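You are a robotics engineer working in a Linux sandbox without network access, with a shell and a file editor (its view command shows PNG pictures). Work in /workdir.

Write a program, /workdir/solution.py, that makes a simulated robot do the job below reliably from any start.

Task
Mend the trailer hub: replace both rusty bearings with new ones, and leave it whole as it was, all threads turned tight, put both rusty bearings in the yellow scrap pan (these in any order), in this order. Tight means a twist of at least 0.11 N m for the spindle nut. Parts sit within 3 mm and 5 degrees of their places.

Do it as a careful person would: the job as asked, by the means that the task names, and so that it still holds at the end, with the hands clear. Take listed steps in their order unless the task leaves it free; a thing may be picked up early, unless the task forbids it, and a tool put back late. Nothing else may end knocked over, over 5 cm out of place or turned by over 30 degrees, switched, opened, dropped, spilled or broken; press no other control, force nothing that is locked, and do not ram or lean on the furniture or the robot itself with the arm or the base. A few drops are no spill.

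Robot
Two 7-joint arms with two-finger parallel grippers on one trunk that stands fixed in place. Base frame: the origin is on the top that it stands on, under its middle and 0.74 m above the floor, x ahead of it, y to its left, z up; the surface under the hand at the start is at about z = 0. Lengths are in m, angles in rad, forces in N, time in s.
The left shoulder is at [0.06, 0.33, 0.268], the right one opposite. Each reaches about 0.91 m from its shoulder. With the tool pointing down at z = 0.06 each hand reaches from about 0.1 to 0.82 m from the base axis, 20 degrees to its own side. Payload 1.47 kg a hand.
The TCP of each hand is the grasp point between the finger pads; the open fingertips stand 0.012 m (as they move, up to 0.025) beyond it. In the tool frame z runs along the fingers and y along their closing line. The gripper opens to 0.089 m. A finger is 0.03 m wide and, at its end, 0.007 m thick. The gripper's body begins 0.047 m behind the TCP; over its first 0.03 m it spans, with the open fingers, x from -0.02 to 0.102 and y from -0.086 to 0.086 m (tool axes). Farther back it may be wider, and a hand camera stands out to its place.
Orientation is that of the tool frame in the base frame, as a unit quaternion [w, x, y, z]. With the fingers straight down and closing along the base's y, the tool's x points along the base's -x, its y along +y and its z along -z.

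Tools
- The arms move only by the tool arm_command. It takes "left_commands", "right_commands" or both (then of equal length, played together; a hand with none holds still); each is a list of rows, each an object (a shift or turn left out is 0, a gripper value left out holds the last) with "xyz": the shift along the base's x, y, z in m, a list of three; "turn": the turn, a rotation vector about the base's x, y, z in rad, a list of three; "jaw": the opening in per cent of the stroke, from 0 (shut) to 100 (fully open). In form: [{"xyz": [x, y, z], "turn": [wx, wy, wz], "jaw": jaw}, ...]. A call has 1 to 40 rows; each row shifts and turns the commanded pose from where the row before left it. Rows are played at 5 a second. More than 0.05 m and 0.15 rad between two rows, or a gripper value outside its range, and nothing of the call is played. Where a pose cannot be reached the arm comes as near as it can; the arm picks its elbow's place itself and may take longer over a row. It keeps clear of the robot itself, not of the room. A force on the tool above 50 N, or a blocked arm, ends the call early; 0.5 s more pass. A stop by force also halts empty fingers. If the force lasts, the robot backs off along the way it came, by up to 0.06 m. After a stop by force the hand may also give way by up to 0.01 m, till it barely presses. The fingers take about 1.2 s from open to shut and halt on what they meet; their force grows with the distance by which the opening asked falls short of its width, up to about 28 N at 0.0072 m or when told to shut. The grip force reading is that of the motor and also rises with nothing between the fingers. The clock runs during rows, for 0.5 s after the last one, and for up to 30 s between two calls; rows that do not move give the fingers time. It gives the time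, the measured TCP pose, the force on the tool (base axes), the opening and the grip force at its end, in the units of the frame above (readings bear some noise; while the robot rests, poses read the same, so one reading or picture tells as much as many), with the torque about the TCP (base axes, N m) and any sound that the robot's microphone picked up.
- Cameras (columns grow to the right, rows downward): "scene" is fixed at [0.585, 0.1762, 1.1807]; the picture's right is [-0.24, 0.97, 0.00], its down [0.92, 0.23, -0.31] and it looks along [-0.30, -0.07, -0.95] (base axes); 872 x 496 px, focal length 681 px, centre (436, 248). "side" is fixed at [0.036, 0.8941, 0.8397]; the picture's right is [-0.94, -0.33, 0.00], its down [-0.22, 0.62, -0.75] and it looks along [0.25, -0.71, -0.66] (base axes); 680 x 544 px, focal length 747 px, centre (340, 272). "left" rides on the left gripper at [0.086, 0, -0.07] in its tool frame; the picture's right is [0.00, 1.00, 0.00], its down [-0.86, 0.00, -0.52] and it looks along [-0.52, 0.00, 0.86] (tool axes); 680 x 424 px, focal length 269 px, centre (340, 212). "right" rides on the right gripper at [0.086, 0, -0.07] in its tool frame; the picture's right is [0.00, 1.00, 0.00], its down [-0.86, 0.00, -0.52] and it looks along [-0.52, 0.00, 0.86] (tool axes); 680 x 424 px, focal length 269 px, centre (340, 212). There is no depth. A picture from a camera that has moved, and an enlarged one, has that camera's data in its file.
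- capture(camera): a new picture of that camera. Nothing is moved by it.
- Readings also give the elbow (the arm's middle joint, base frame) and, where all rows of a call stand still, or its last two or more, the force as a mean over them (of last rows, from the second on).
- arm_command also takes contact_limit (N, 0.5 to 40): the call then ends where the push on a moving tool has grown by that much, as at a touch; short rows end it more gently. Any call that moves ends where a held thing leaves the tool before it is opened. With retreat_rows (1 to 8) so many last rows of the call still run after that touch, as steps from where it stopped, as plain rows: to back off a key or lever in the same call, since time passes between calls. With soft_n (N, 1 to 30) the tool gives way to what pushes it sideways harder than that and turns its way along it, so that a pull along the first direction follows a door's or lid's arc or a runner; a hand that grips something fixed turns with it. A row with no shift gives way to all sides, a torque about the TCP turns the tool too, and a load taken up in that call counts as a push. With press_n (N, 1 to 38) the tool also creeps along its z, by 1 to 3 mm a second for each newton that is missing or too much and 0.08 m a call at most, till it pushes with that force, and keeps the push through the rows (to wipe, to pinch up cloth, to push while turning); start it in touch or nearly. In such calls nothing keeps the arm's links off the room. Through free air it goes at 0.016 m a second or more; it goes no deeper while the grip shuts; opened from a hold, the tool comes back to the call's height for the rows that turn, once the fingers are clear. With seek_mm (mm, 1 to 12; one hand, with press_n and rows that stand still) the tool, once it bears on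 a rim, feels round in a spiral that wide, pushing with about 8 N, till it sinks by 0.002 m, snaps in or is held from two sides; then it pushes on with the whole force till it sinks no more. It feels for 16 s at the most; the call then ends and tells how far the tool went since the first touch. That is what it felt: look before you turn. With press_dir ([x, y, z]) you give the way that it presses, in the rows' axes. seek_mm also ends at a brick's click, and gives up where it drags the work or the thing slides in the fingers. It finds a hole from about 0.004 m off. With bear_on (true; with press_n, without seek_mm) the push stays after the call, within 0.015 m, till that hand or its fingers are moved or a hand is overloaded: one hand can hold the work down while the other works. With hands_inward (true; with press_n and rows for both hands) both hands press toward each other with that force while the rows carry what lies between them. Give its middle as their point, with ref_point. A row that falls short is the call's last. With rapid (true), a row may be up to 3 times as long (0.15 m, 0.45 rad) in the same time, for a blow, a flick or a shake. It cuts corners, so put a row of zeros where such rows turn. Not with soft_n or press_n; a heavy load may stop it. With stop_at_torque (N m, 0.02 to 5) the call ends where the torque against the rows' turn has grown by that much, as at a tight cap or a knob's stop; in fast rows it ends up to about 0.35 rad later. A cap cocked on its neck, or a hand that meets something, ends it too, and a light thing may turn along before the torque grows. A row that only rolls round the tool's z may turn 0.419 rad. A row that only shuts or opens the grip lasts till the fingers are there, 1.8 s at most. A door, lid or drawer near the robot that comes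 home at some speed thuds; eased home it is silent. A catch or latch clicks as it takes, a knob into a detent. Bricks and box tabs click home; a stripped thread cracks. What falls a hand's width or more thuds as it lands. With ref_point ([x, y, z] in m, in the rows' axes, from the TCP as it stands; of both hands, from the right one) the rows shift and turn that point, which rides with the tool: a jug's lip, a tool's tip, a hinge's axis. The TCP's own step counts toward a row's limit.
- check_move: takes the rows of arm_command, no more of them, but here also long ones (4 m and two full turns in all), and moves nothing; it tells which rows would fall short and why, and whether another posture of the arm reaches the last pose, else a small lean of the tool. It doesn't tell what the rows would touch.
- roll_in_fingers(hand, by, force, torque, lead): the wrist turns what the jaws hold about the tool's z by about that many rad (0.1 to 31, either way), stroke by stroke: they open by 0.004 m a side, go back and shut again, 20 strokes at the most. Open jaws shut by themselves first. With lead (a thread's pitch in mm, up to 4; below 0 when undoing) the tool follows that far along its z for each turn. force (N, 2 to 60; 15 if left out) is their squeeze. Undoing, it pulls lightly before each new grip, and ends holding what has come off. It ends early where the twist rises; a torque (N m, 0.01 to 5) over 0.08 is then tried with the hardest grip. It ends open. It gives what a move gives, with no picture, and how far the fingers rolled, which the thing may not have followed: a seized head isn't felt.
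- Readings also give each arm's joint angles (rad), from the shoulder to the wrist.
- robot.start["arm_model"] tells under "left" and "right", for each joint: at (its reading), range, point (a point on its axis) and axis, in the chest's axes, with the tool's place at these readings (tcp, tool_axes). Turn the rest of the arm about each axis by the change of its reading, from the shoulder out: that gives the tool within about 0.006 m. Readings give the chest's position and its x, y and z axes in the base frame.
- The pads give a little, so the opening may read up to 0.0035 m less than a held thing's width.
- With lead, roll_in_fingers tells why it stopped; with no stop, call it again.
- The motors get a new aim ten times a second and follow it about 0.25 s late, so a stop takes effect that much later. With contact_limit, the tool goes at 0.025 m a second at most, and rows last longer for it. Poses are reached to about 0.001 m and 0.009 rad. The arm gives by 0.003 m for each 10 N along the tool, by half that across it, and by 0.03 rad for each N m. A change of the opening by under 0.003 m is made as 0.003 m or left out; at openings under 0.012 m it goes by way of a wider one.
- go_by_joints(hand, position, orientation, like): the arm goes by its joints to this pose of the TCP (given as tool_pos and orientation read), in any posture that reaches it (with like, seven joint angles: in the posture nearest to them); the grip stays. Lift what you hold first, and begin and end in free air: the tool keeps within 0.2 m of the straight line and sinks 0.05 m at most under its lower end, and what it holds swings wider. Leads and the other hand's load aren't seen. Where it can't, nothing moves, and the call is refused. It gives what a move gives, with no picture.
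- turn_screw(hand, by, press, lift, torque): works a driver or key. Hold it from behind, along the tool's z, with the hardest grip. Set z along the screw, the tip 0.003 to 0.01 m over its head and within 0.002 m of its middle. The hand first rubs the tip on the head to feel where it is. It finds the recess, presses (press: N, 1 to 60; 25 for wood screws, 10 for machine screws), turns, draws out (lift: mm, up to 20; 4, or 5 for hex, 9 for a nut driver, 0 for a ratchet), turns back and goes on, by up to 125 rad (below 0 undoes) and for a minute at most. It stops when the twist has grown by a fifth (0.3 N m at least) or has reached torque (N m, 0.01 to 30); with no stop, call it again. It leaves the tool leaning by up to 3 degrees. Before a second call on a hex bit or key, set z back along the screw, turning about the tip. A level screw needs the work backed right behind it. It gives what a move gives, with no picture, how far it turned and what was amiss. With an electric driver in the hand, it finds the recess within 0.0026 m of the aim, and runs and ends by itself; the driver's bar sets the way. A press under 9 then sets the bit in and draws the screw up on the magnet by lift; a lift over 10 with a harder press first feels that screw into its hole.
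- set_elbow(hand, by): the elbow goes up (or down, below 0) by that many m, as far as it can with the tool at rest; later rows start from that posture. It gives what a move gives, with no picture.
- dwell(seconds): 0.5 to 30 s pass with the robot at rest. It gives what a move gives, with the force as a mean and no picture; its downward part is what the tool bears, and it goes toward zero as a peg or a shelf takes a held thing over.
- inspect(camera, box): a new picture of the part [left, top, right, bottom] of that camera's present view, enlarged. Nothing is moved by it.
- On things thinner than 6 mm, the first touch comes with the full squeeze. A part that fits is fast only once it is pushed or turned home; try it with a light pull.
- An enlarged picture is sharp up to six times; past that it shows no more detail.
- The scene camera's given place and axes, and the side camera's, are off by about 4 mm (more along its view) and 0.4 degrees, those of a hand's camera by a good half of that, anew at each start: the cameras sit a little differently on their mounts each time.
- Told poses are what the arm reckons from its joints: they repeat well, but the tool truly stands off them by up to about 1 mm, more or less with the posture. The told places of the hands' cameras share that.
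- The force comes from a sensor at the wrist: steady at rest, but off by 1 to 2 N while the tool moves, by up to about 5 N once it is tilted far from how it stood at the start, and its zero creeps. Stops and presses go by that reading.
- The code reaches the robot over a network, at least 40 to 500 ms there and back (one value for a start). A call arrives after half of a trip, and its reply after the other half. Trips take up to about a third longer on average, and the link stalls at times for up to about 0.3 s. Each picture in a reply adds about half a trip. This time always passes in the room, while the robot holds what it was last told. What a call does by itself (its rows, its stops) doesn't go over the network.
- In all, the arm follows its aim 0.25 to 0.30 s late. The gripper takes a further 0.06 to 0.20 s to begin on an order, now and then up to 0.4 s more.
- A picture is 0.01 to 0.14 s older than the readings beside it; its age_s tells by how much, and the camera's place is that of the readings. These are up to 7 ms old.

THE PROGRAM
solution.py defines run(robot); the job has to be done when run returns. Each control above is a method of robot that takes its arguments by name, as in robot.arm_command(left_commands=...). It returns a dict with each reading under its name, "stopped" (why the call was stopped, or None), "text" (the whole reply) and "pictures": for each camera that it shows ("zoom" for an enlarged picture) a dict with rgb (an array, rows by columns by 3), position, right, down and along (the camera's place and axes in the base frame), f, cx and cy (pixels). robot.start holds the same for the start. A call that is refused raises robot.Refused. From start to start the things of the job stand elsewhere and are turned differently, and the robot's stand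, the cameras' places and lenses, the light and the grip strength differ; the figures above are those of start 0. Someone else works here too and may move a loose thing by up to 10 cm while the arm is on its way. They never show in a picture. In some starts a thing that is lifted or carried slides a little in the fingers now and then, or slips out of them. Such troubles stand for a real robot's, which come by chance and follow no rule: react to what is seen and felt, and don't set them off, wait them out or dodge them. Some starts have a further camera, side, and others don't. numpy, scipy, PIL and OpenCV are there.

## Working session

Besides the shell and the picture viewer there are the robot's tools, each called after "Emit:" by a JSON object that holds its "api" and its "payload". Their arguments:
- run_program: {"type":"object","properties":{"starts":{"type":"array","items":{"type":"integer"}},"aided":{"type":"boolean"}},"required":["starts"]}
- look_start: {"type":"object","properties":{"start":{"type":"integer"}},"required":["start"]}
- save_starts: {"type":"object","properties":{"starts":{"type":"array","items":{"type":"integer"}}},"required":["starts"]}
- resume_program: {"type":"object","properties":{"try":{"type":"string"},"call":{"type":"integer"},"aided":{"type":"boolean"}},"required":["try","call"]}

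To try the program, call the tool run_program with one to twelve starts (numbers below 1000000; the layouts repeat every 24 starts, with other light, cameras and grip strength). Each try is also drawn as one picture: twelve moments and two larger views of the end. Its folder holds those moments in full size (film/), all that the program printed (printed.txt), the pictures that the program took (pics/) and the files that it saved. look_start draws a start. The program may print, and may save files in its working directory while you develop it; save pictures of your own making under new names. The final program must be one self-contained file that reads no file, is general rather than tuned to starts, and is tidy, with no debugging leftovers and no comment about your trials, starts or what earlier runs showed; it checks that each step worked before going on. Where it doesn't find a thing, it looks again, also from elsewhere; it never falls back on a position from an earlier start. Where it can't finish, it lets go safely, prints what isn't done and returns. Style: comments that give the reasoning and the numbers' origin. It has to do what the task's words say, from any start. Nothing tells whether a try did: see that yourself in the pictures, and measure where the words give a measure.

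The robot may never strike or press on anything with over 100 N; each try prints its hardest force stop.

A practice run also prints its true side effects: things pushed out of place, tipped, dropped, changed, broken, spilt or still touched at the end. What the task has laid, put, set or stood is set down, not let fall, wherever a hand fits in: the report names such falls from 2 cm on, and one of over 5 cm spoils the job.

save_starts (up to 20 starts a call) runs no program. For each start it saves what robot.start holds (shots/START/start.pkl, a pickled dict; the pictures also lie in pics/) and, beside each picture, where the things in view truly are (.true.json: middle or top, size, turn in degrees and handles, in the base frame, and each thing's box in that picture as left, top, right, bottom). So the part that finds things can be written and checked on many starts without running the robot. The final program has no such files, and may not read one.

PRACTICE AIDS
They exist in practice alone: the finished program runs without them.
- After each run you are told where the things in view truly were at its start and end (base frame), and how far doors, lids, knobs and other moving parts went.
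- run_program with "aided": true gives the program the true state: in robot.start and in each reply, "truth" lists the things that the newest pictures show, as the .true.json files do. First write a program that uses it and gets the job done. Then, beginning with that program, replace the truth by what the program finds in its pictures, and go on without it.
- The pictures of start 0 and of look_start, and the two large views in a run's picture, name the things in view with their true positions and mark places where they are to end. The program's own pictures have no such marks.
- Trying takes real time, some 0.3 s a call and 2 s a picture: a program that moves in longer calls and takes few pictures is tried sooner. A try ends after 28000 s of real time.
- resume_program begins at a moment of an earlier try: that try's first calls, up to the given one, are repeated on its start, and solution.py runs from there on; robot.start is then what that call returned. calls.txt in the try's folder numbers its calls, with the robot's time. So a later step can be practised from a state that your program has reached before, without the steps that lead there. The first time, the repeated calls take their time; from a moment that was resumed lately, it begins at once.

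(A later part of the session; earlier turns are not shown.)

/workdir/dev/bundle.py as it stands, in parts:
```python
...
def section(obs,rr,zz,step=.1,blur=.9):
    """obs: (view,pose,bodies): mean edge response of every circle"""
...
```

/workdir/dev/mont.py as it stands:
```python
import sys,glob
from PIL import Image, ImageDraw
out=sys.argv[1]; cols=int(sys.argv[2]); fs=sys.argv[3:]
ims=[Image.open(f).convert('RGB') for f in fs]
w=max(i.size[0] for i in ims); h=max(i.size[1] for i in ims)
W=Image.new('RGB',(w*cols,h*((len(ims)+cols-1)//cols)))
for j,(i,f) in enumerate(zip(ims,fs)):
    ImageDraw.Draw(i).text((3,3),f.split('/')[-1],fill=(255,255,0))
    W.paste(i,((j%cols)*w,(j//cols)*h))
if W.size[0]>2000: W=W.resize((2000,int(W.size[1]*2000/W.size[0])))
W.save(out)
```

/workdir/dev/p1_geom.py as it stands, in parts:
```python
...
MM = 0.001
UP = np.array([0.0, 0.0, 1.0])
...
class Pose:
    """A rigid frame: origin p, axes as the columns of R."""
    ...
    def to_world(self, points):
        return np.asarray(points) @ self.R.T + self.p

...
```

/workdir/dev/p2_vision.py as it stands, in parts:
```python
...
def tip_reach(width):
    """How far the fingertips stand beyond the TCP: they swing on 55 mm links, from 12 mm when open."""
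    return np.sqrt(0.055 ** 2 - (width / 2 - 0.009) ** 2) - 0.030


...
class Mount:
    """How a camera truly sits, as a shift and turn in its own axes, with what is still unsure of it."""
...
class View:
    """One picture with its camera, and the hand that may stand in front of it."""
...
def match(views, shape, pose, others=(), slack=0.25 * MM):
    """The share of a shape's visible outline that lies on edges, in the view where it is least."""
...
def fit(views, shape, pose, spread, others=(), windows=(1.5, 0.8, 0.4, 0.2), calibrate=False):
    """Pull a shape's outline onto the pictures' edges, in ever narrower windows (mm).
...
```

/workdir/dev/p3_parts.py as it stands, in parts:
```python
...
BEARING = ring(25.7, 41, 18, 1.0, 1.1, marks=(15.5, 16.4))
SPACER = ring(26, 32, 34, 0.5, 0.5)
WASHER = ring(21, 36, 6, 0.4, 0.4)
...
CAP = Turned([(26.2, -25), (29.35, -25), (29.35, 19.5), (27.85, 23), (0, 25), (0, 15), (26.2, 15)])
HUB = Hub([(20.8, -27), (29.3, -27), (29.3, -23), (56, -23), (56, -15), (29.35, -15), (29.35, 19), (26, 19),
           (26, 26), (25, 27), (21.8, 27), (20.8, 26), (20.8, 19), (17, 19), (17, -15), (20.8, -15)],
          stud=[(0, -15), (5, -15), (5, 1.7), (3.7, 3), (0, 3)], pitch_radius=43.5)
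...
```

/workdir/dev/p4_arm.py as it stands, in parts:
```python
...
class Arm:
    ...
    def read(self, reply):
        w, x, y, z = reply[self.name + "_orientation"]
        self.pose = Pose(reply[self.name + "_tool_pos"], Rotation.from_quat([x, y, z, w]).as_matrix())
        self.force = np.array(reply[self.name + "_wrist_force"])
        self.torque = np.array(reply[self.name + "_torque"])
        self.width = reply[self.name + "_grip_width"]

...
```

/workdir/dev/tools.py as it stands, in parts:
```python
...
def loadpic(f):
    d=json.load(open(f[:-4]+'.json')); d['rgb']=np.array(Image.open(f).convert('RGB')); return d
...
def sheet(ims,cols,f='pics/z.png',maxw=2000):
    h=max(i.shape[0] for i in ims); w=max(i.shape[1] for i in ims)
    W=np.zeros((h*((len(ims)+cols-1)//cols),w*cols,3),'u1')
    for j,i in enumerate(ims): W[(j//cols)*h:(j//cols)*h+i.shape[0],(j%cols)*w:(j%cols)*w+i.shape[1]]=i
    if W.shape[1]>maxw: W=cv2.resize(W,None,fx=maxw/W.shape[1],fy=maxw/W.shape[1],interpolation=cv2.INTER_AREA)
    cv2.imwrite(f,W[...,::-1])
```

```bash
cd /workdir; cut -c1-230 runs/018_start2/printed.txt | grep -v "n2 d.*contact_limit': 10" | sed 's/stopped in row \([0-9]*\).*/STOP\1/; s/w\[[- 0.]*\]//; s/hd[-0-9.]* //; s/ j7 [-0-9.]*//' | head -130
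```

```text
   t6 r n28 d[  35.6 -426.5  -27.5] w[ 0.    0.   -3.14]   -> [ 419.4 -500.6  360.8] F[0.  0.1 0.1] T[-0.01  0.    0.  ] w88.7 
      TRUTH dust cap [0.24, 0.25, 0.144] yaw -90.0 tilt 0
      TRUTH axle stand [0.24, 0.25, 0.085] yaw -90.0 tilt 0
   t13 l n28 d[-96.3  49.5 -22.8] w[-0.   -0.    3.14]   -> [239.1 248.7 330.9] F[-0.3  0.1  0.1] T[-0.02 -0.05 -0.01] w88.7 
   t17 l n17 d[   0.9    1.3 -115.9] w[ 0.    0.   -1.57]   -> [240.8 250.3 214.7] F[-0.2  0.1  0.7] T[ 0.   -0.04 -0.01] w88.7 
   t22 l n17 d[-0.8 -0.3  0.3] w[-0.   -0.    1.57]   -> [239.3 250.6 215.1] F[ 0.  -0.1  0. ] T[0.02 0.01 0.01] w88.7 
   t26 l n17 d[ 0.7 -0.6 -0.1] w[-0.01 -0.    1.58]   -> [240.3 250.  214.7] F[-0.1 -0.1  0. ] T[ 0.   -0.01  0.  ] w88.7 
SPINDLE  ['inner', 'spacer', 'hub', 'outer', 'washer', 'nut', 'cap'] [241.3348 250.2749  -0.0513] 0.004125042224608823 0.5892837836616499 [-3.6763  0.6589 -3.5     2.8241 -1.2479  0.432 ]
   t38 l n1 d[0 0 0]  82.80898876404495  -> [240.3 250.  214.6] F[ 0.  -0.2  0.2] T[ 0.01  0.   -0.01] w74.0 
   t42 l n17 d[  1.    0.3 -39.6] w[-0.    0.   -1.57]   -> [241.7 250.4 176.1] F[0.1 0.  0.1] T[0.01 0.01 0.  ] w74.0 
   t43 l n1 d[-0.2 -0.1 -0.5]   {'contact_limit': 10} -> [241.7 250.4 176. ] F[ 0.3 -0.2  0.3] T[0.03 0.04 0.  ] w74.0 
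   t44 l n1 d[-0.2 -0.1 -0.5]   {'contact_limit': 10} -> [241.7 250.3 174.7] F[ 0.2 -0.2  0.4] T[ 0.04  0.04 -0.01] w74.0 
   t45 l n1 d[-0.2 -0.   0.2]   {'contact_limit': 10} -> [241.8 250.3 174.8] F[ 0.2 -0.3  0.4] T[ 0.05  0.04 -0.01] w74.0 
   t47 l n7 d[ -0.5  -0.  -19.8]   {'contact_limit': 6} -> [240.3 250.5 155.5] F[ 0.  -0.3  0. ] T[ 0.04 -0.01  0.01] w74.0 
   t48 l n3 d[0 0 0]    -> [240.3 250.6 155.7] F[ 0.  -0.2  0.2] T[ 0.03 -0.01  0.01] w74.0 
   t50 l n1 d[0 0 0]  0.0  -> [240.5 250.4 156. ] F[-1.2  0.3  2.8] T[ 0.04 -0.01  0.  ] w58.8 
   t52 l n3 d[0 0 0]    -> [240.5 250.4 156. ] F[-1.1  0.4  2.8] T[0.02 0.01 0.  ] w58.8 
   t53 l n4 d[0.  0.  1.5]    -> [240.4 250.5 156. ] F[ 0.2 -0.4 -2.4] T[ 0.03 -0.04  0.  ] w58.8 
   t55 l n3 d[0 0 0]    -> [240.4 250.4 156. ] F[-0.1 -0.1 -3.2] T[0.01 0.02 0.  ] w58.8 
   t56 l n4 d[0.  0.  1.5]    -> [240.2 250.2 156.5] F[-0.1 -0.2 -5.2] T[0.02 0.   0.  ] w58.8 
   t58 l n3 d[0 0 0]    -> [240.2 250.3 156.7] F[ 0.2 -0.2 -5.5] T[-0.02  0.01 -0.01] w58.8 
   t59 l n4 d[0.  0.  1.5]    -> [239.8 250.3 157.3] F[ 0.  -0.5 -7.9] T[-0.01 -0.01 -0.01] w58.8 
   t60 l n3 d[0 0 0]    -> [239.8 250.3 157.3] F[-0.4 -0.3 -8.2] T[-0.01  0.02 -0.01] w58.8 
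   t62 l n4 d[0.  0.  1.5]    -> [239.9 250.3 157.3] F[  2.3  -1.7 -14.6] T[-0.02 -0.1  -0.01] w58.8 
   t63 l n3 d[0 0 0]    -> [239.9 250.3 157.4] F[  2.6  -1.4 -14.4] T[-0.06 -0.02 -0.01] w58.8 
   t65 l n4 d[0.  0.  1.5]    -> [239.9 250.3 157.4] F[  0.9  -0.1 -16.2] T[-0.03 -0.03 -0.02] w58.8 
   t66 l n3 d[0 0 0]    -> [239.8 250.3 157.4] F[  0.5   0.  -16.1] T[-0.04 -0.05  0.01] w58.8 
   t68 l n4 d[0.  0.  1.5]    -> [240.4 250.6 165. ] F[ 0.1 -0.3  0.1] T[ 0.04  0.02 -0.01] w58.8 ['heard: pop']
   t69 l n3 d[0 0 0]    -> [240.3 250.6 164.8] F[-0.1  0.  -0.1] T[-0.01 -0.02  0.  ] w58.8 
   t72 l n11 d[ 0.  0. 40.]    -> [240.6 250.4 205.5] F[ 0.3 -0.3  0. ] T[ 0.04  0.04 -0.01] w58.8 
INHAND cap [ 0.0005 -0.6856  0.8815] [ 0.0055 -0.0042  0.    ] 0.6018385104830895
   t77 l n17 d[  98.5 -150.2 -143.5]    -> [338.   99.6  60.4] F[ 0.2 -0.3 -0.1] T[0.05 0.04 0.  ] w58.8 
   t79 l n14 d[  0.   0. -14.]   {'contact_limit': 2.5} -> [338.6  99.3  54.4] F[ 0.4 -0.1  0.5] T[ 0.06  0.02 -0.01] w58.8 ["STOP10
   t81 l n3 d[0 0 0]    -> [337.9 100.2  54.3] F[ 0.2 -0.6  0.4] T[ 0.07  0.03 -0.01] w58.8 
   t82 l n1 d[0 0 0]  82.80898876404495  -> [337.9 100.2  54.3] F[-0.1 -0.3  0.3] T[ 0.05 -0.01  0.  ] w74.0 
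   t83 l n3 d[0 0 0]    -> [337.9 100.1  54.3] F[ 0.2 -0.5  0.1] T[0.08 0.04 0.  ] w74.0 
PARKED cap [338.759   99.9785  42.2518]
   t86 l n8 d[ 0.  0. 70.]    -> [337.9  99.8 125. ] F[0.2 0.  0.1] T[ 0.01  0.04 -0.02] w74.0 
   t90 l n17 d[0.9 0.2 2.3] w[ 0.01  0.   -1.57]   -> [339.6 100.3 126.9] F[ 0.3 -0.2  0.3] T[0.04 0.04 0.  ] w74.0 
   t93 l n10 d[-0.8 -0.3  0.4] w[-0.    0.    0.79]   -> [339.6  99.9 127.8] F[ 0.3 -0.2  0.4] T[0.04 0.05 0.  ] w74.0 
   t96 l n13 d[-0.8  0.1 -0.5] w[-0.  -0.   1.1]   -> [338.3  99.4 127.5] F[ 0.1 -0.1  0.3] T[ 0.03  0.02 -0.01] w74.0 
FOUND cap [339.0772 100.4023  41.9131] [ 0.3182  0.4238 -0.3387] 0.5810105752898289
   t102 l n21 d[-97.  150.9  72.5] w[ 0.   -0.01 -1.88]   -> [240.5 249.9 199.6] F[-0.2 -0.2 -0.1] T[ 0.04 -0.01  0.  ] w74.0 
   t107 l n17 d[0.8 0.4 0.4] w[0.   0.01 1.57]   -> [242.  250.2 200.3] F[-0.3 -0.1  0.3] T[ 0.01 -0.04  0.01] w74.0 
   t111 l n17 d[-0.7  0.1 -0.3] w[ 0.   -0.01  1.57]   -> [241.8 250.  199.8] F[-0.2  0.   0. ] T[ 0.   -0.03  0.  ] w74.0 
SPINDLE  ['inner', 'spacer', 'hub', 'outer', 'washer', 'nut'] [241.6157 250.3036  -0.1195] 0.011084003695257055 0.40735913686201486 [-3.6763  0.6589 -3.5     2.8241 -1.2479  0.432 ]
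   t119 l n1 d[0 0 0]  50.56179775280899  -> [241.7 250.2 199.7] F[-0.3  0.3 -0.2] T[-0.04 -0.03  0.  ] w44.9 
   t124 l n25 d[-0.1  0.1 -9.1] w[ 0.    0.01 -2.62]   -> [242.1 250.7 190.8] F[-0.4  0.  -0.2] T[ 0.01 -0.05  0.01] w44.9 
   t126 l n1 d[-0.2 -0.2 -0.1]   {'contact_limit': 10} -> [241.6 250.  191.2] F[-0.3 -0.3  0. ] T[ 0.05 -0.05  0.01] w44.9 
   t126 l n1 d[ 0.   0.2 -0.3]   {'contact_limit': 10} -> [241.5 250.  191. ] F[-0.3 -0.4  0.2] T[ 0.06 -0.05  0.  ] w44.9 
   t127 l n1 d[ 0.1  0.2 -0.2]   {'contact_limit': 10} -> [242.  250.7 190.9] F[-0.1 -0.5 -0.3] T[ 0.07 -0.01 -0.02] w44.9 
   t130 l n7 d[ -0.4  -0.4 -20.3]   {'contact_limit': 6} -> [241.1 249.2 170.2] F[-0.1 -0.4  0. ] T[ 0.06 -0.01  0.01] w44.9 
   t131 l n3 d[0 0 0]    -> [241.1 249.2 170.3] F[-0.4 -0.1 -0.2] T[ 0.01 -0.05  0.  ] w44.9 
   t132 l n1 d[0 0 0]  0.0  -> [240.6 249.  170.3] F[-2.8 -3.4  0.4] T[0.   0.   0.01] w29.9 
   t134 l n3 d[0 0 0]    -> [240.7 249.  170.3] F[-2.7 -3.1  0.4] T[-0.02  0.01  0.02] w29.9 
   t138 l n17 d[0.  0.  1.8] w[0.   0.   3.14]  {'stop_at_torque': 0.5} -> [239.8 250.7 171.3] F[-6.6  3.4  0.1] T[ 0.08  0.02 -0.02] w29.9 
   t139 l n3 d[0 0 0]    -> [239.9 250.6 171.3] F[-5.8  3.  -0.1] T[ 0.1   0.07 -0.01] w29.9 
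   t141 l n1 d[0 0 0]  50.56179775280899  -> [239.9 250.6 171.2] F[-0.3 -0.2  0. ] T[ 0.04 -0.05  0.  ] w45.2 
   t147 l n28 d[ 1.7 -0.3  0.4] w[-0.01 -0.   -3.15]   -> [243.9 249.5 172.2] F[-0.1  0.   0.1] T[ 0.   -0.02  0.  ] w45.2 
   t148 l n1 d[-2.1  0.7 -0.6] w[-0.   -0.01  0.01]  {'contact_limit': 10} -> [242.  251.  172.4] F[-0.2 -0.2  0.1] T[ 0.04 -0.02  0.  ] w45.2 
   t149 l n1 d[-0.2 -0.3 -0.4]   {'contact_limit': 10} -> [241.3 250.  171. ] F[-0.2  0.1  0.1] T[-0.01 -0.03  0.  ] w45.2 
   t150 l n1 d[0.2 0.2 0.3]   {'contact_limit': 10} -> [241.3 250.  172.1] F[-0.4 -0.3 -0.2] T[ 0.05 -0.05 -0.01] w45.2 
   t151 l n3 d[0 0 0]    -> [241.4 250.  172. ] F[-0.2 -0.1  0.2] T[ 0.04 -0.03 -0.02] w45.2 
   t153 l n1 d[0 0 0]  0.0  -> [240.6 249.8 172.2] F[-3.7 -2.4  0.8] T[ 0.02 -0.01  0.01] w29.9 
   t154 l n3 d[0 0 0]    -> [240.6 249.9 172.2] F[-3.6 -2.2  0.7] T[0.01 0.   0.01] w29.9 
   t158 l n17 d[0.  0.  1.8] w[0.   0.   3.14]  {'stop_at_torque': 0.5} -> [240.3 250.  173.2] F[-4.9 -2.1 -0.1] T[ 0.04 -0.11 -0.03] w29.9 
   t160 l n3 d[0 0 0]    -> [240.4 250.  173.2] F[-4.8 -1.9 -0.2] T[ 0.1  -0.33 -0.03] w29.9 
   t161 l n1 d[0 0 0]  50.56179775280899  -> [241.7 250.4 174.2] F[-0.3 -0.2  0. ] T[ 0.03 -0.05 -0.01] w45.2 
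   t168 l n28 d[-0.1 -0.1 -1.6] w[-0.   -0.   -3.14]   -> [241.9 250.7 171.6] F[-0.4 -0.2  0.2] T[ 0.03 -0.04  0.  ] w45.2 
   t169 l n1 d[-0.1 -0.2  0.5]   {'contact_limit': 10} -> [241.9 250.6 171.7] F[-0.4 -0.4  0.2] T[ 0.08 -0.05 -0.01] w45.2 
   t170 l n1 d[-0.1 -0.1  0.4]   {'contact_limit': 10} -> [241.6 250.2 172.1] F[-0.3  0.1 -0.2] T[-0.01 -0.04  0.  ] w45.2 
   t171 l n3 d[0 0 0]    -> [241.6 250.3 172. ] F[-0.2 -0.2 -0.3] T[ 0.04 -0.01 -0.01] w45.2 
   t172 l n1 d[0 0 0]  0.0  -> [240.8 249.7 172.3] F[-2.4 -3.2  0.5] T[ 0.02 -0.03  0.  ] w29.9 
   t174 l n3 d[0 0 0]    -> [240.9 249.7 172.3] F[-2.4 -3.1  0.3] T[ 0.02 -0.05 -0.01] w29.9 
   t178 l n17 d[0.  0.  1.8] w[0.   0.   3.14]  {'stop_at_torque': 0.5} -> [240.5 249.9 173.3] F[-4.3 -0.6  0. ] T[-0.19 -0.06 -0.04] w29.9 
   t179 l n3 d[0 0 0]    -> [240.5 249.9 173.3] F[-3.8 -1.   0.2] T[-0.18 -0.03 -0.04] w29.9 
   t181 l n1 d[0 0 0]  50.56179775280899  -> [241.7 249.9 175.2] F[-0.4  0.  -0.1] T[-0.01 -0.05 -0.01] w45.2 
   t187 l n28 d[-0.1  0.4 -1.6] w[-0.   -0.01 -3.14]   -> [242.1 250.2 172. ] F[-0.2 -0.3  0. ] T[ 0.04 -0.01  0.  ] w45.2 
   t188 l n1 d[-0.4  0.1  1.4]   {'contact_limit': 10} -> [241.4 249.9 173.1] F[-0.3 -0.4  0.1] T[ 0.06 -0.05  0.  ] w45.2 
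   t189 l n1 d[0.1 0.2 0.2]   {'contact_limit': 10} -> [241.4 250.  174.2] F[-0.3 -0.2  0.1] T[ 0.04 -0.04 -0.02] w45.2 
   t190 l n1 d[ 0.1  0.2 -0.3]   {'contact_limit': 10} -> [241.6 250.  173. ] F[-0.2  0.1 -0.2] T[ 0.   -0.03 -0.01] w45.2 
   t191 l n3 d[0 0 0]    -> [241.6 250.  173.1] F[-0.7 -0.2 -0.2] T[ 0.03 -0.1  -0.01] w45.2 
   t193 l n1 d[0 0 0]  0.0  -> [240.7 250.  173. ] F[-2.7 -3.   0.3] T[-0.03 -0.09  0.  ] w29.9 
   t194 l n3 d[0 0 0]    -> [240.7 250.1 173. ] F[-2.7 -2.8  0.4] T[-0.03 -0.07 -0.02] w29.9 
   t198 l n17 d[0.  0.  1.8] w[0.   0.   3.14]  {'stop_at_torque': 0.5} -> [240.8 250.  174.2] F[-1.7 -3.7 -2.1] T[-0.04 -0.38 -0.03] w29.9 
   t200 l n3 d[0 0 0]    -> [240.9 250.  174.2] F[ 0.  -3.9 -3.2] T[-0.07 -0.07  0.01] w29.9 
   t201 l n1 d[0 0 0]  50.56179775280899  -> [240.9 250.  174.1] F[-0.2 -0.2 -0.1] T[ 0.02 -0.03 -0.01] w45.2 
   t208 l n28 d[0.7 0.3 0.5] w[-0.01 -0.   -3.14]   -> [241.2 251.1 175.5] F[-0.3 -0.2 -0.3] T[ 0.03 -0.05 -0.01] w45.2 
   t209 l n1 d[ 0.4 -0.7 -0.9]   {'contact_limit': 10} -> [241.5 249.6 175.3] F[ 0.  -0.2  0. ] T[0.02 0.01 0.  ] w45.2 
   t210 l n1 d[ 0.1  0.4 -0.4]   {'contact_limit': 10} -> [242.2 250.4 174.5] F[-0.5  0.   0.2] T[-0.01 -0.06 -0.01] w45.2 
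   t211 l n1 d[-0.3 -0.   0. ]   {'contact_limit': 10} -> [242.2 250.5 174.4] F[-0.4  0.2  0.4] T[-0.02 -0.05 -0.02] w45.2 
   t212 l n3 d[0 0 0]    -> [242.2 250.5 174.4] F[-0.3  0.   0.2] T[ 0.01 -0.03 -0.01] w45.2 
   t213 l n1 d[0 0 0]  0.0  -> [241.  249.7 174.3] F[-2.2 -2.9  0.5] T[-0.06  0.04 -0.01] w29.9 
   t215 l n3 d[0 0 0]    -> [241.  249.8 174.3] F[-2.2 -3.   0.6] T[-0.02  0.03 -0.01] w29.9 
   t219 l n17 d[0.  0.  1.8] w[0.   0.   3.14]  {'stop_at_torque': 0.5} -> [240.6 250.4 175.3] F[-2.4  1.2 -2.2] T[ 0.11 -0.02 -0.03] w29.9 
   t220 l n3 d[0 0 0]    -> [240.7 250.4 175.3] F[-2.6  1.4 -2.4] T[ 0.05 -0.07 -0.02] w29.9 
   t222 l n1 d[0 0 0]  50.56179775280899  -> [241.5 250.  177.1] F[-0.4 -0.2 -0.2] T[ 0.05 -0.05  0.  ] w45.2 
   t228 l n28 d[ 0.1  0.3 -1.5] w[-0.    0.01 -3.14]   -> [241.4 250.7 174. ] F[-0.4 -0.1  0. ] T[ 0.03 -0.04 -0.01] w45.2 
   t229 l n1 d[ 0.2 -0.4  1.4]   {'contact_limit': 10} -> [242.2 249.8 175.9] F[-0.4  0.1 -0.2] T[ 0.   -0.06 -0.02] w45.2 
   t230 l n1 d[-0.3  0.3 -0.2]   {'contact_limit': 10} -> [241.5 250.6 175.1] F[-0.3 -0.2 -0.3] T[ 0.05 -0.04  0.  ] w45.2 
   t231 l n1 d[ 0.1 -0.1  0.2]   {'contact_limit': 10} -> [241.6 250.6 175.2] F[-0.5 -0.3 -0.3] T[ 0.06 -0.07  0.  ] w45.2 
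   t232 l n3 d[0 0 0]    -> [241.4 250.5 176. ] F[-0.5 -0.4  0. ] T[ 0.07 -0.07 -0.01] w45.2 
   t234 l n1 d[0 0 0]  0.0  -> [240.7 250.1 175.9] F[-2.5 -1.4  0.4] T[-0.01  0.05  0.01] w29.9 
   t235 l n3 d[0 0 0]    -> [240.7 250.1 175.9] F[-2.4 -1.4  0.3] T[0.   0.06 0.01] w29.9 
   t239 l n17 d[0.  0.  1.8] w[0.   0.   3.14]  {'stop_at_torque': 0.5} -> [241.1 250.1 176.8] F[-0.4 -0.2 -2.8] T[ 0.   -0.13  0.  ] w29.9 
   t241 l n3 d[0 0 0]    -> [241.1 250.1 176.8] F[-0.3 -0.4 -3.1] T[ 0.04 -0.09  0.01] w29.9 
   t242 l n1 d[0 0 0]  50.56179775280899  -> [241.  250.1 177.8] F[-0.3 -0.1 -0.1] T[ 0.01 -0.04 -0.01] w45.2 
   t248 l n28 d[ 0.6  0.2 -1.2] w[ 0.   -0.01 -3.14]   -> [241.5 250.4 177.6] F[-0.6 -0.2  0. ] T[ 0.03 -0.1  -0.01] w45.2 
   t249 l n1 d[ 0.1 -0.  -0.5]   {'contact_limit': 10} -> [241.5 250.4 177.7] F[-0.6  0.2  0.2] T[-0.03 -0.09 -0.01] w45.2 
   t250 l n1 d[ 0.1 -0.  -0.6]   {'contact_limit': 10} -> [241.3 250.2 176.5] F[-0.3 -0.3 -0.1] T[ 0.05 -0.04 -0.01] w45.2 
   t252 l n3 d[0 0 0]    -> [241.3 250.2 176.6] F[-0.5 -0.4 -0.3] T[ 0.06 -0.07 -0.02] w45.2 
   t253 l n1 d[0 0 0]  0.0  -> [240.8 250.  176.5] F[-2.8 -1.1  0.8] T[-0.05 -0.02 -0.02] w29.9 
   t254 l n3 d[0 0 0]    -> [240.9 250.  176.5] F[-2.8 -1.1  0.7] T[-0.06 -0.01 -0.03] w29.9 
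   t258 l n17 d[0.  0.  1.8] w[0.   0.   3.14]  {'stop_at_torque': 0.5} -> [240.9 250.3 177.6] F[-3.8  1.2 -4.2] T[ 0.   -0.03 -0.02] w29.9 
   t260 l n3 d[0 0 0]    -> [241.  250.3 177.6] F[-3.4  2.2 -3.6] T[-0.04 -0.11 -0.01] w29.9 
   t261 l n3 d[0. 0. 1.]    -> [241.  250.3 177.6] F[-3.4  1.1 -4.3] T[ 0.   -0.04 -0.01] w29.9 
   t263 l n3 d[0 0 0]    -> [241.  250.2 177.6] F[-2.8  1.5 -4.2] T[ 0.01 -0.03 -0.01] w29.9 
   t265 l n1 d[0 0 0]  50.56179775280899  -> [241.  250.2 177.5] F[-0.4 -0.1 -0.1] T[ 0.01 -0.06 -0.01] w45.2 
   t271 l n28 d[0.6 0.1 0.1] w[ 0.   -0.01 -3.15]   -> [241.6 250.1 179.9] F[-0.4  0.2 -0.1] T[ 0.   -0.05 -0.01] w45.2 
   t272 l n1 d[ 0.   0.2 -2.1] w[0.   0.   0.01]  {'contact_limit': 10} -> [241.8 250.  177.6] F[-0.5  0.   0.1] T[ 0.01 -0.06 -0.02] w45.2 
   t273 l n3 d[0 0 0]    -> [241.8 249.9 177.8] F[-0.4  0.1 -0.1] T[-0.02 -0.05 -0.03] w45.2 
   t275 l n1 d[0 0 0]  0.0  -> [241.4 249.8 177.7] F[-2.5 -1.  -0.2] T[-0.05  0.05 -0.02] w29.9 
   t276 l n3 d[0 0 0]    -> [241.4 249.8 177.7] F[-2.7 -1.1  0. ] T[-0.02  0.   -0.02] w29.9 
   t281 l n17 d[0.  0.  1.8] w[0.   0.   3.14]  {'stop_at_torque': 0.5} -> [241.4 250.2 180.7] F[-2.6  2.1 -1.3] T[ 0.    0.01 -0.01] w29.9 
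   t282 l n3 d[0 0 0]    -> [241.4 250.2 180.8] F[-2.6  1.9 -0.8] T[-0.01 -0.01 -0.01] w29.9 
   t283 l n3 d[0. 0. 1.]    -> [241.5 249.7 182. ] F[-0.7  0.1 -0.7] T[-0.02 -0.09 -0.01] w29.9 
   t285 l n3 d[0 0 0]    -> [241.2 249.9 181.6] F[-0.4  0.4 -0.7] T[-0.05 -0.05 -0.01] w29.9 
   t287 l n8 d[ 0.  0. 15.]    -> [241.4 250.2 196.7] F[-0.5  0.4 -0.8] T[-0.05 -0.04 -0.02] w29.9 
INHAND nut [-0.1494  3.2096  0.9812] [-0.0047  0.0031  0.003 ] 0.8227048674046727
   t292 l n19 d[0. 0. 0.] w[ 0.    0.   -2.09]   -> [241.6 250.4 196.4] F[-0.5  0.1 -0.7] T[-0.02 -0.07 -0.01] w29.9 
```

```bash
cd /workdir; grep -E "^(SPINDLE|INHAND|FOUND|PARKED)" runs/018_start2/printed.txt | cut -c1-200; grep -n "heard\|reach" runs/018_start2/printed.txt | cut -c1-300
```

```text
SPINDLE  ['inner', 'spacer', 'hub', 'outer', 'washer', 'nut', 'cap'] [241.3348 250.2749  -0.0513] 0.004125042224608823 0.5892837836616499 [-3.6763  0.6589 -3.5     2.8241 -1.2479  0.432 ]
INHAND cap [ 0.0005 -0.6856  0.8815] [ 0.0055 -0.0042  0.    ] 0.6018385104830895
PARKED cap [338.759   99.9785  42.2518]
FOUND cap [339.0772 100.4023  41.9131] [ 0.3182  0.4238 -0.3387] 0.5810105752898289
SPINDLE  ['inner', 'spacer', 'hub', 'outer', 'washer', 'nut'] [241.6157 250.3036  -0.1195] 0.011084003695257055 0.40735913686201486 [-3.6763  0.6589 -3.5     2.8241 -1.2479  0.432 ]
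INHAND nut [-0.1494  3.2096  0.9812] [-0.0047  0.0031  0.003 ] 0.8227048674046727
PARKED nut [270.5457 120.5275  24.8862]
FOUND nut [272.0081 119.4114  24.1694] [ 1.4625 -1.1161 -0.7168] 0.6608017634502156
SPINDLE  ['inner', 'spacer', 'hub', 'outer', 'washer'] [242.6662 250.6175   0.0495] 0.01344758908160673 0.38733647980562036 [-3.6763  0.6589 -3.5     2.8241 -1.2479  0.432 ]
INHAND washer [ 0.3491 -0.5983 -0.3811] [-0.0051 -0.0055 -0.    ] 0.5401490584895573
PARKED washer [200.2749 120.2718  20.05  ]
FOUND washer [200.2487 120.9559  19.9503] [-0.0263  0.6841 -0.0997] 0.535600439006283
SPINDLE  ['inner', 'spacer', 'hub', 'outer'] [242.598  250.6532  -0.1733] 0.005324022427512246 0.3942091171801285 [-3.6763  0.6589 -3.5     2.8241 -1.2479  0.432 ]
INHAND outer [-0.3236 -0.4889 -0.128 ] [-0.      0.0086 -0.    ] 0.6510117539343696
PARKED outer [200.998   49.8532  25.5267]
FOUND outer [200.9893  50.2022  26.0654] [-0.0088  0.349   0.5387] 0.6826507511127738
SPINDLE  ['inner', 'spacer', 'hub'] [242.8034 250.6519  -0.3436] 0.017495393054620105 0.4045490314543202 [-3.6763  0.6589 -3.5     2.8241 -1.2479  0.432 ]
INHAND hub [-0.2298 -0.0464  0.2482] [-0.0009 -0.0002  0.0067] 0.5150462349647262
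PARKED hub [300.0654  -9.8859  47.955 ]
FOUND hub [300.2603 -10.1238  43.8162] [ 0.1949 -0.238  -4.1388] 0.44695533172992735
SPINDLE  ['inner', 'spacer'] [242.223  250.6821  -0.3354] 0.01761354338309455 0.5060227996586129 [-3.6763  0.6589 -3.5     2.8241 -1.2479  0.432 ]
INHAND spacer [ 0.2921 -0.4467  0.1085] [-0.0025  0.0052 -0.    ] 0.5923386639681074
PARKED spacer [199.2797 -19.4746  33.766 ]
FOUND spacer [199.4262 -19.2662  34.1535] [0.1465 0.2084 0.3875] 0.6073879449435836
SPINDLE  ['inner'] [242.3035 250.8441  -0.2856] 0.01772623306653473 0.5084346961982151 [-3.6763  0.6589 -3.5     2.8241 -1.2479  0.432 ]
INHAND inner [-1.6188 -0.4064 -0.5649] [-0.0037  0.0007 -0.0037] 0.7528354090560879
PARKED inner [ 250.2351 -169.629    23.5033]
FOUND inner [ 250.4187 -169.4214   23.4284] [ 0.1836  0.2075 -0.0749] 0.751430356271764
SPINDLE  [] [242.3763 250.7286  -0.3217] 0.017671011613223167 0.4377274032498262 [-3.6763  0.6589 -3.5     2.8241 -1.2479  0.432 ]
28:   t68 l n4 d[0.  0.  1.5] w[0. 0. 0.]   -> [240.4 250.6 165. ] hd-3.14 F[ 0.1 -0.3  0.1] T[ 0.04  0.02 -0.01] w58.8 j7 0.25 ['heard: pop']
```

```bash
cd /workdir; ls runs/018_start2/pics | grep png | tr '\n' ' '; python dev/mont.py pics/z.png 3 $(ls runs/018_start2/pics/*zoom.png | sed -n '4p;11p;18p;25p;32p;39p;46p;12p;50p'); grep -A8 -B3 "PARKED hub" runs/018_start2/printed.txt | cut -c1-200
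```

```text
000_left.png 000_right.png 000_scene.png 000_side.png 003_scene.png 007_zoom.png 010_zoom.png 012_zoom.png 042_zoom.png 052_zoom.png 055_zoom.png 057_zoom.png 060_zoom.png 062_zoom.png 065_zoom.png 164_zoom.png 174_zoom.png 177_zoom.png 179_zoom.png 181_zoom.png 183_zoom.png 186_zoom.png 200_zoom.png 209_zoom.png 211_zoom.png 213_zoom.png 216_zoom.png 218_zoom.png 220_zoom.png 234_zoom.png 243_zoom.png 245_zoom.png 247_zoom.png 249_zoom.png 252_zoom.png 254_zoom.png 268_zoom.png 276_zoom.png 279_zoom.png 281_zoom.png 283_zoom.png 285_zoom.png 287_zoom.png 301_zoom.png 310_zoom.png 312_zoom.png 314_zoom.png 316_zoom.png 318_zoom.png 320_zoom.png 332_zoom.png 341_zoom.png 343_zoom.png 345_zoom.png 347_zoom.png 349_zoom.png 351_zoom.png 352_scene.png    t498 l n3 d[0 0 0] w[0 0 0]   -> [300.2 -10.7  66.9] hd3.14 F[-0.7  0.1 -3.7] T[-0.03 -0.06 -0.01] w58.8 j7 1.17 
   t499 l n1 d[0 0 0] w[0 0 0] 82.80898876404495  -> [300.3 -10.8  66.9] hd3.14 F[-0.2  0.2 -0.1] T[-0.02 -0.02  0.  ] w73.6 j7 1.17 
   t501 l n3 d[0 0 0] w[0 0 0]   -> [300.2 -10.7  66.9] hd3.14 F[-0.3  0.1 -0.2] T[ 0.   -0.04  0.  ] w73.6 j7 1.17 
PARKED hub [300.0654  -9.8859  47.955 ]
   t503 l n8 d[ 0.  0. 70.] w[0. 0. 0.]   -> [300.2 -10.6 137.6] hd3.14 F[ 0.   0.1 -0.1] T[-0.03 -0.01 -0.02] w73.6 j7 0.87 
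   t507 l n17 d[-0.1  0.7 -2.6] w[-0.    0.01 -1.56]   -> [299.9  -9.  134.2] hd1.57 F[-0.1  0.1  0.2] T[ 0.    0.   -0.03] w73.6 j7 -0.67 
   t510 l n10 d[ 0.2 -0.9  0.8] w[-0.   -0.    0.78]   -> [299.8  -9.8 134.9] hd2.36 F[-0.1  0.1 -0.2] T[0.   0.   0.01] w73.6 j7 0.10 
   t514 l n13 d[ 0.3 -0.1  0.1] w[0.01 0.   1.1 ]   -> [300.   -9.7 135.4] hd-2.83 F[-0.3  0.2  0. ] T[-0.03 -0.03 -0.01] w73.6 j7 1.18 
FOUND hub [300.2603 -10.1238  43.8162] [ 0.1949 -0.238  -4.1388] 0.44695533172992735
   t520 l n21 d[-57.2 260.4  64.6] w[ 0.01  0.   -1.88]   -> [241.9 251.3 199.5] hd1.57 F[0.  0.6 0. ] T[-0.09  0.   -0.01] w73.6 j7 -1.17 
   t524 l n17 d[ 0.9 -0.6  0.5] w[-0.01  0.    1.57]   -> [243.9 250.9 200.7] hd-3.14 F[-0.1  0.   0. ] T[ 0.01  0.01 -0.01] w73.6 j7 0.07 
   t529 l n17 d[-1.1 -0.2 -0.7] w[0.   0.01 1.57]   -> [242.7 251.1 200. ] hd-1.57 F[-0.1  0.1  0. ] T[ 0.02  0.   -0.01] w73.6 j7 1.31 
```

View /workdir/pics/z.png

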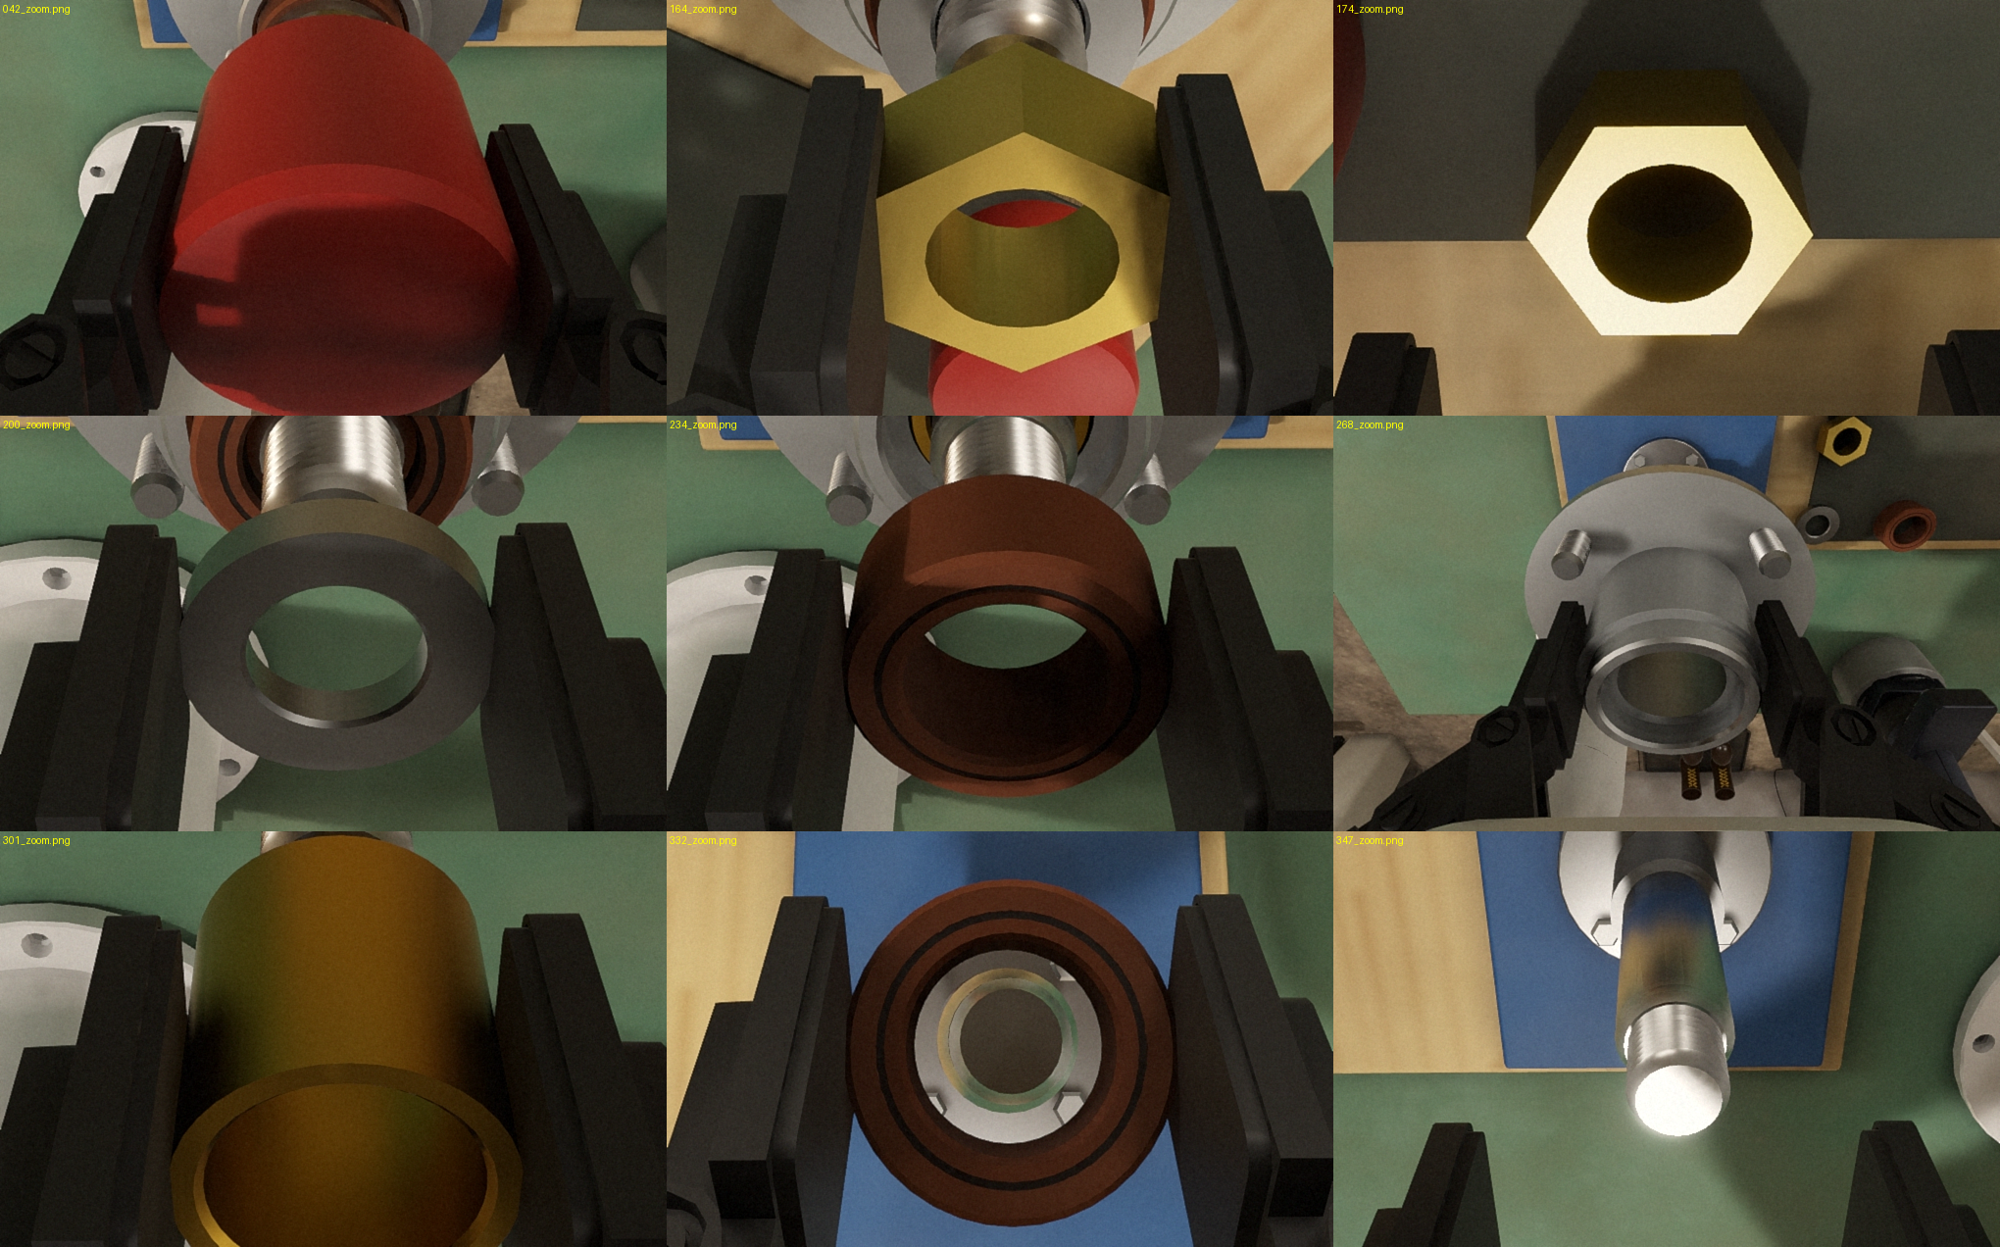

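```bash
cd /workdir; cat > dev/t6.py <<'EOF'
for f in ('p1_geom','p2_vision','p3_parts','tools','bundle'): exec(open(f'dev/{f}.py').read())
D='runs/018_start2/pics/'
m=Mount(.0025,.005); m.error=np.array([-3.5,0.1,-3.5,2.8,-1.2,0.4])*1e-3
def V(n): return View(loadpic(D+f'{n:03d}_zoom.png'),m)
def held(n,w):
    v=V(n); c=v.told; R=c.R@np.array([[0,1,0],[-.856,0,-.517],[-.517,0,.856]]); R=Rotation.from_matrix(R).as_matrix()
    v.tool=Pose(c.p-R@[.086,0,-.07],R); v.width=w; return v
S={'cap':(CAP,(52,55,57),(339,100.4,42),42,58.7,15),'washer':(WASHER,(209,211,213),(200.2,121,20),200,36,1.7),'bearing':(BEARING,(243,245,247),(201,50.2,26),234,41,10.5),
'hub':(HUB,(276,279,281),(300.2,-10.1,44),268,58.7,25),'spacer':(SPACER,(310,312,314),(199.4,-19.3,34),301,32,14)}
obs={}
for k,(sh,ns,p,nh,w,dep) in S.items():
    obs[k]=[]
    for n in ns:
        v=V(n); q=fit([v],sh,Pose(np.array(p)*MM),np.array([.002,.002,.002,.003,.003,.05 if k=='hub' else 1e-5])); obs[k].append((v,q)); print(k,n,q.p*1000,match([v],sh,q))
    v=held(nh,w*MM); p0=v.tool.to_world([0,0,tip_reach(w*MM)])-UP*(sh.foot+dep*MM)
    q=fit([v],sh,Pose(p0),np.array([.002,.002,.002,.003,.003,.05 if k=='hub' else 1e-5])); obs[k].append((v,q)); print(k,nh,(q.p-p0)*1000,match([v],sh,q))
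pickle.dump({k:[(v.__dict__|{'fields':{},'mount':None,'told':(v.told.p,v.told.R),'tool':None},q.p,q.R) for v,q in o] for k,o in obs.items()},open('/tmp/x.pkl','wb'))
def sec(k,rr,zz,ang=np.linspace(-3,3,31),sel=None):
    return section([(v,Pose(q.p,q.R),ang) for v,q in (obs[k] if sel is None else [obs[k][i] for i in sel])],rr,zz)
near=np.linspace(-1.3,1.3,15)
ims=[sec('bearing',(11,23),(4,13)),sec('bearing',(11,23),(-13,-4),near),sec('washer',(8,20),(-5,5)),sec('spacer',(8,20),(12,21)),
sec('cap',(21,33),(18,28)),sec('cap',(21,33),(-30,-20),near),sec('hub',(18,30),(21,31)),sec('hub',(20,32),(14,24),near),sec('hub',(14,26),(14,24),near+np.pi),sec('hub',(49,61),(-24,-12),near),sec('hub',(22,34),(-20,-10),near),sec('spacer',(8,20),(-21,-12),near)]
sheet(ims,4)
EOF
time python dev/t6.py
```

```text
cap 52 [338.9522 100.0703  41.5892] 0.7524653558651395
cap 55 [339.1517  99.7654  41.8611] 0.7180449102043313
cap 57 [339.8341 100.5969  41.8461] 0.7258945724712921
cap 42 [ 0.4915 -0.1508 -0.4818] 0.5998250912002202
washer 209 [200.1684 119.4727  20.8343] 0.6758622119256458
washer 211 [200.9397 120.2979  20.539 ] 0.6393059241009864
washer 213 [201.1598 121.2235  20.5221] 0.5796466256997951
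washer 200 [-0.0459 -0.1075  1.5395] 0.5448824506104203
bearing 243 [200.8842  50.0435  25.311 ] 0.7415840997899859
bearing 245 [200.9658  49.8539  25.3815] 0.7289958541637468
bearing 247 [201.0924  50.102   25.2672] 0.7072053200415379
bearing 234 [-0.9071 -0.2027  0.8891] 0.6487133279405353
hub 276 [300.1201 -10.5723  43.3094] 0.5231648580973564
hub 279 [300.4985 -10.4419  43.2512] 0.5229196799470038
hub 281 [300.4765 -10.1635  43.295 ] 0.4596641943677267
hub 268 [-0.7768 -0.2303  0.92  ] 0.5143728094194678
spacer 310 [199.2988 -20.2884  34.6158] 0.6365515459757817
spacer 312 [199.8087 -19.9049  34.478 ] 0.6303592030208204
spacer 314 [200.1264 -19.1606  34.1972] 0.623964265625333
spacer 301 [-0.594  -0.1895  0.8326] 0.602223536772896
real	0m6.833s
user	0m6.399s
sys	0m0.526s
```

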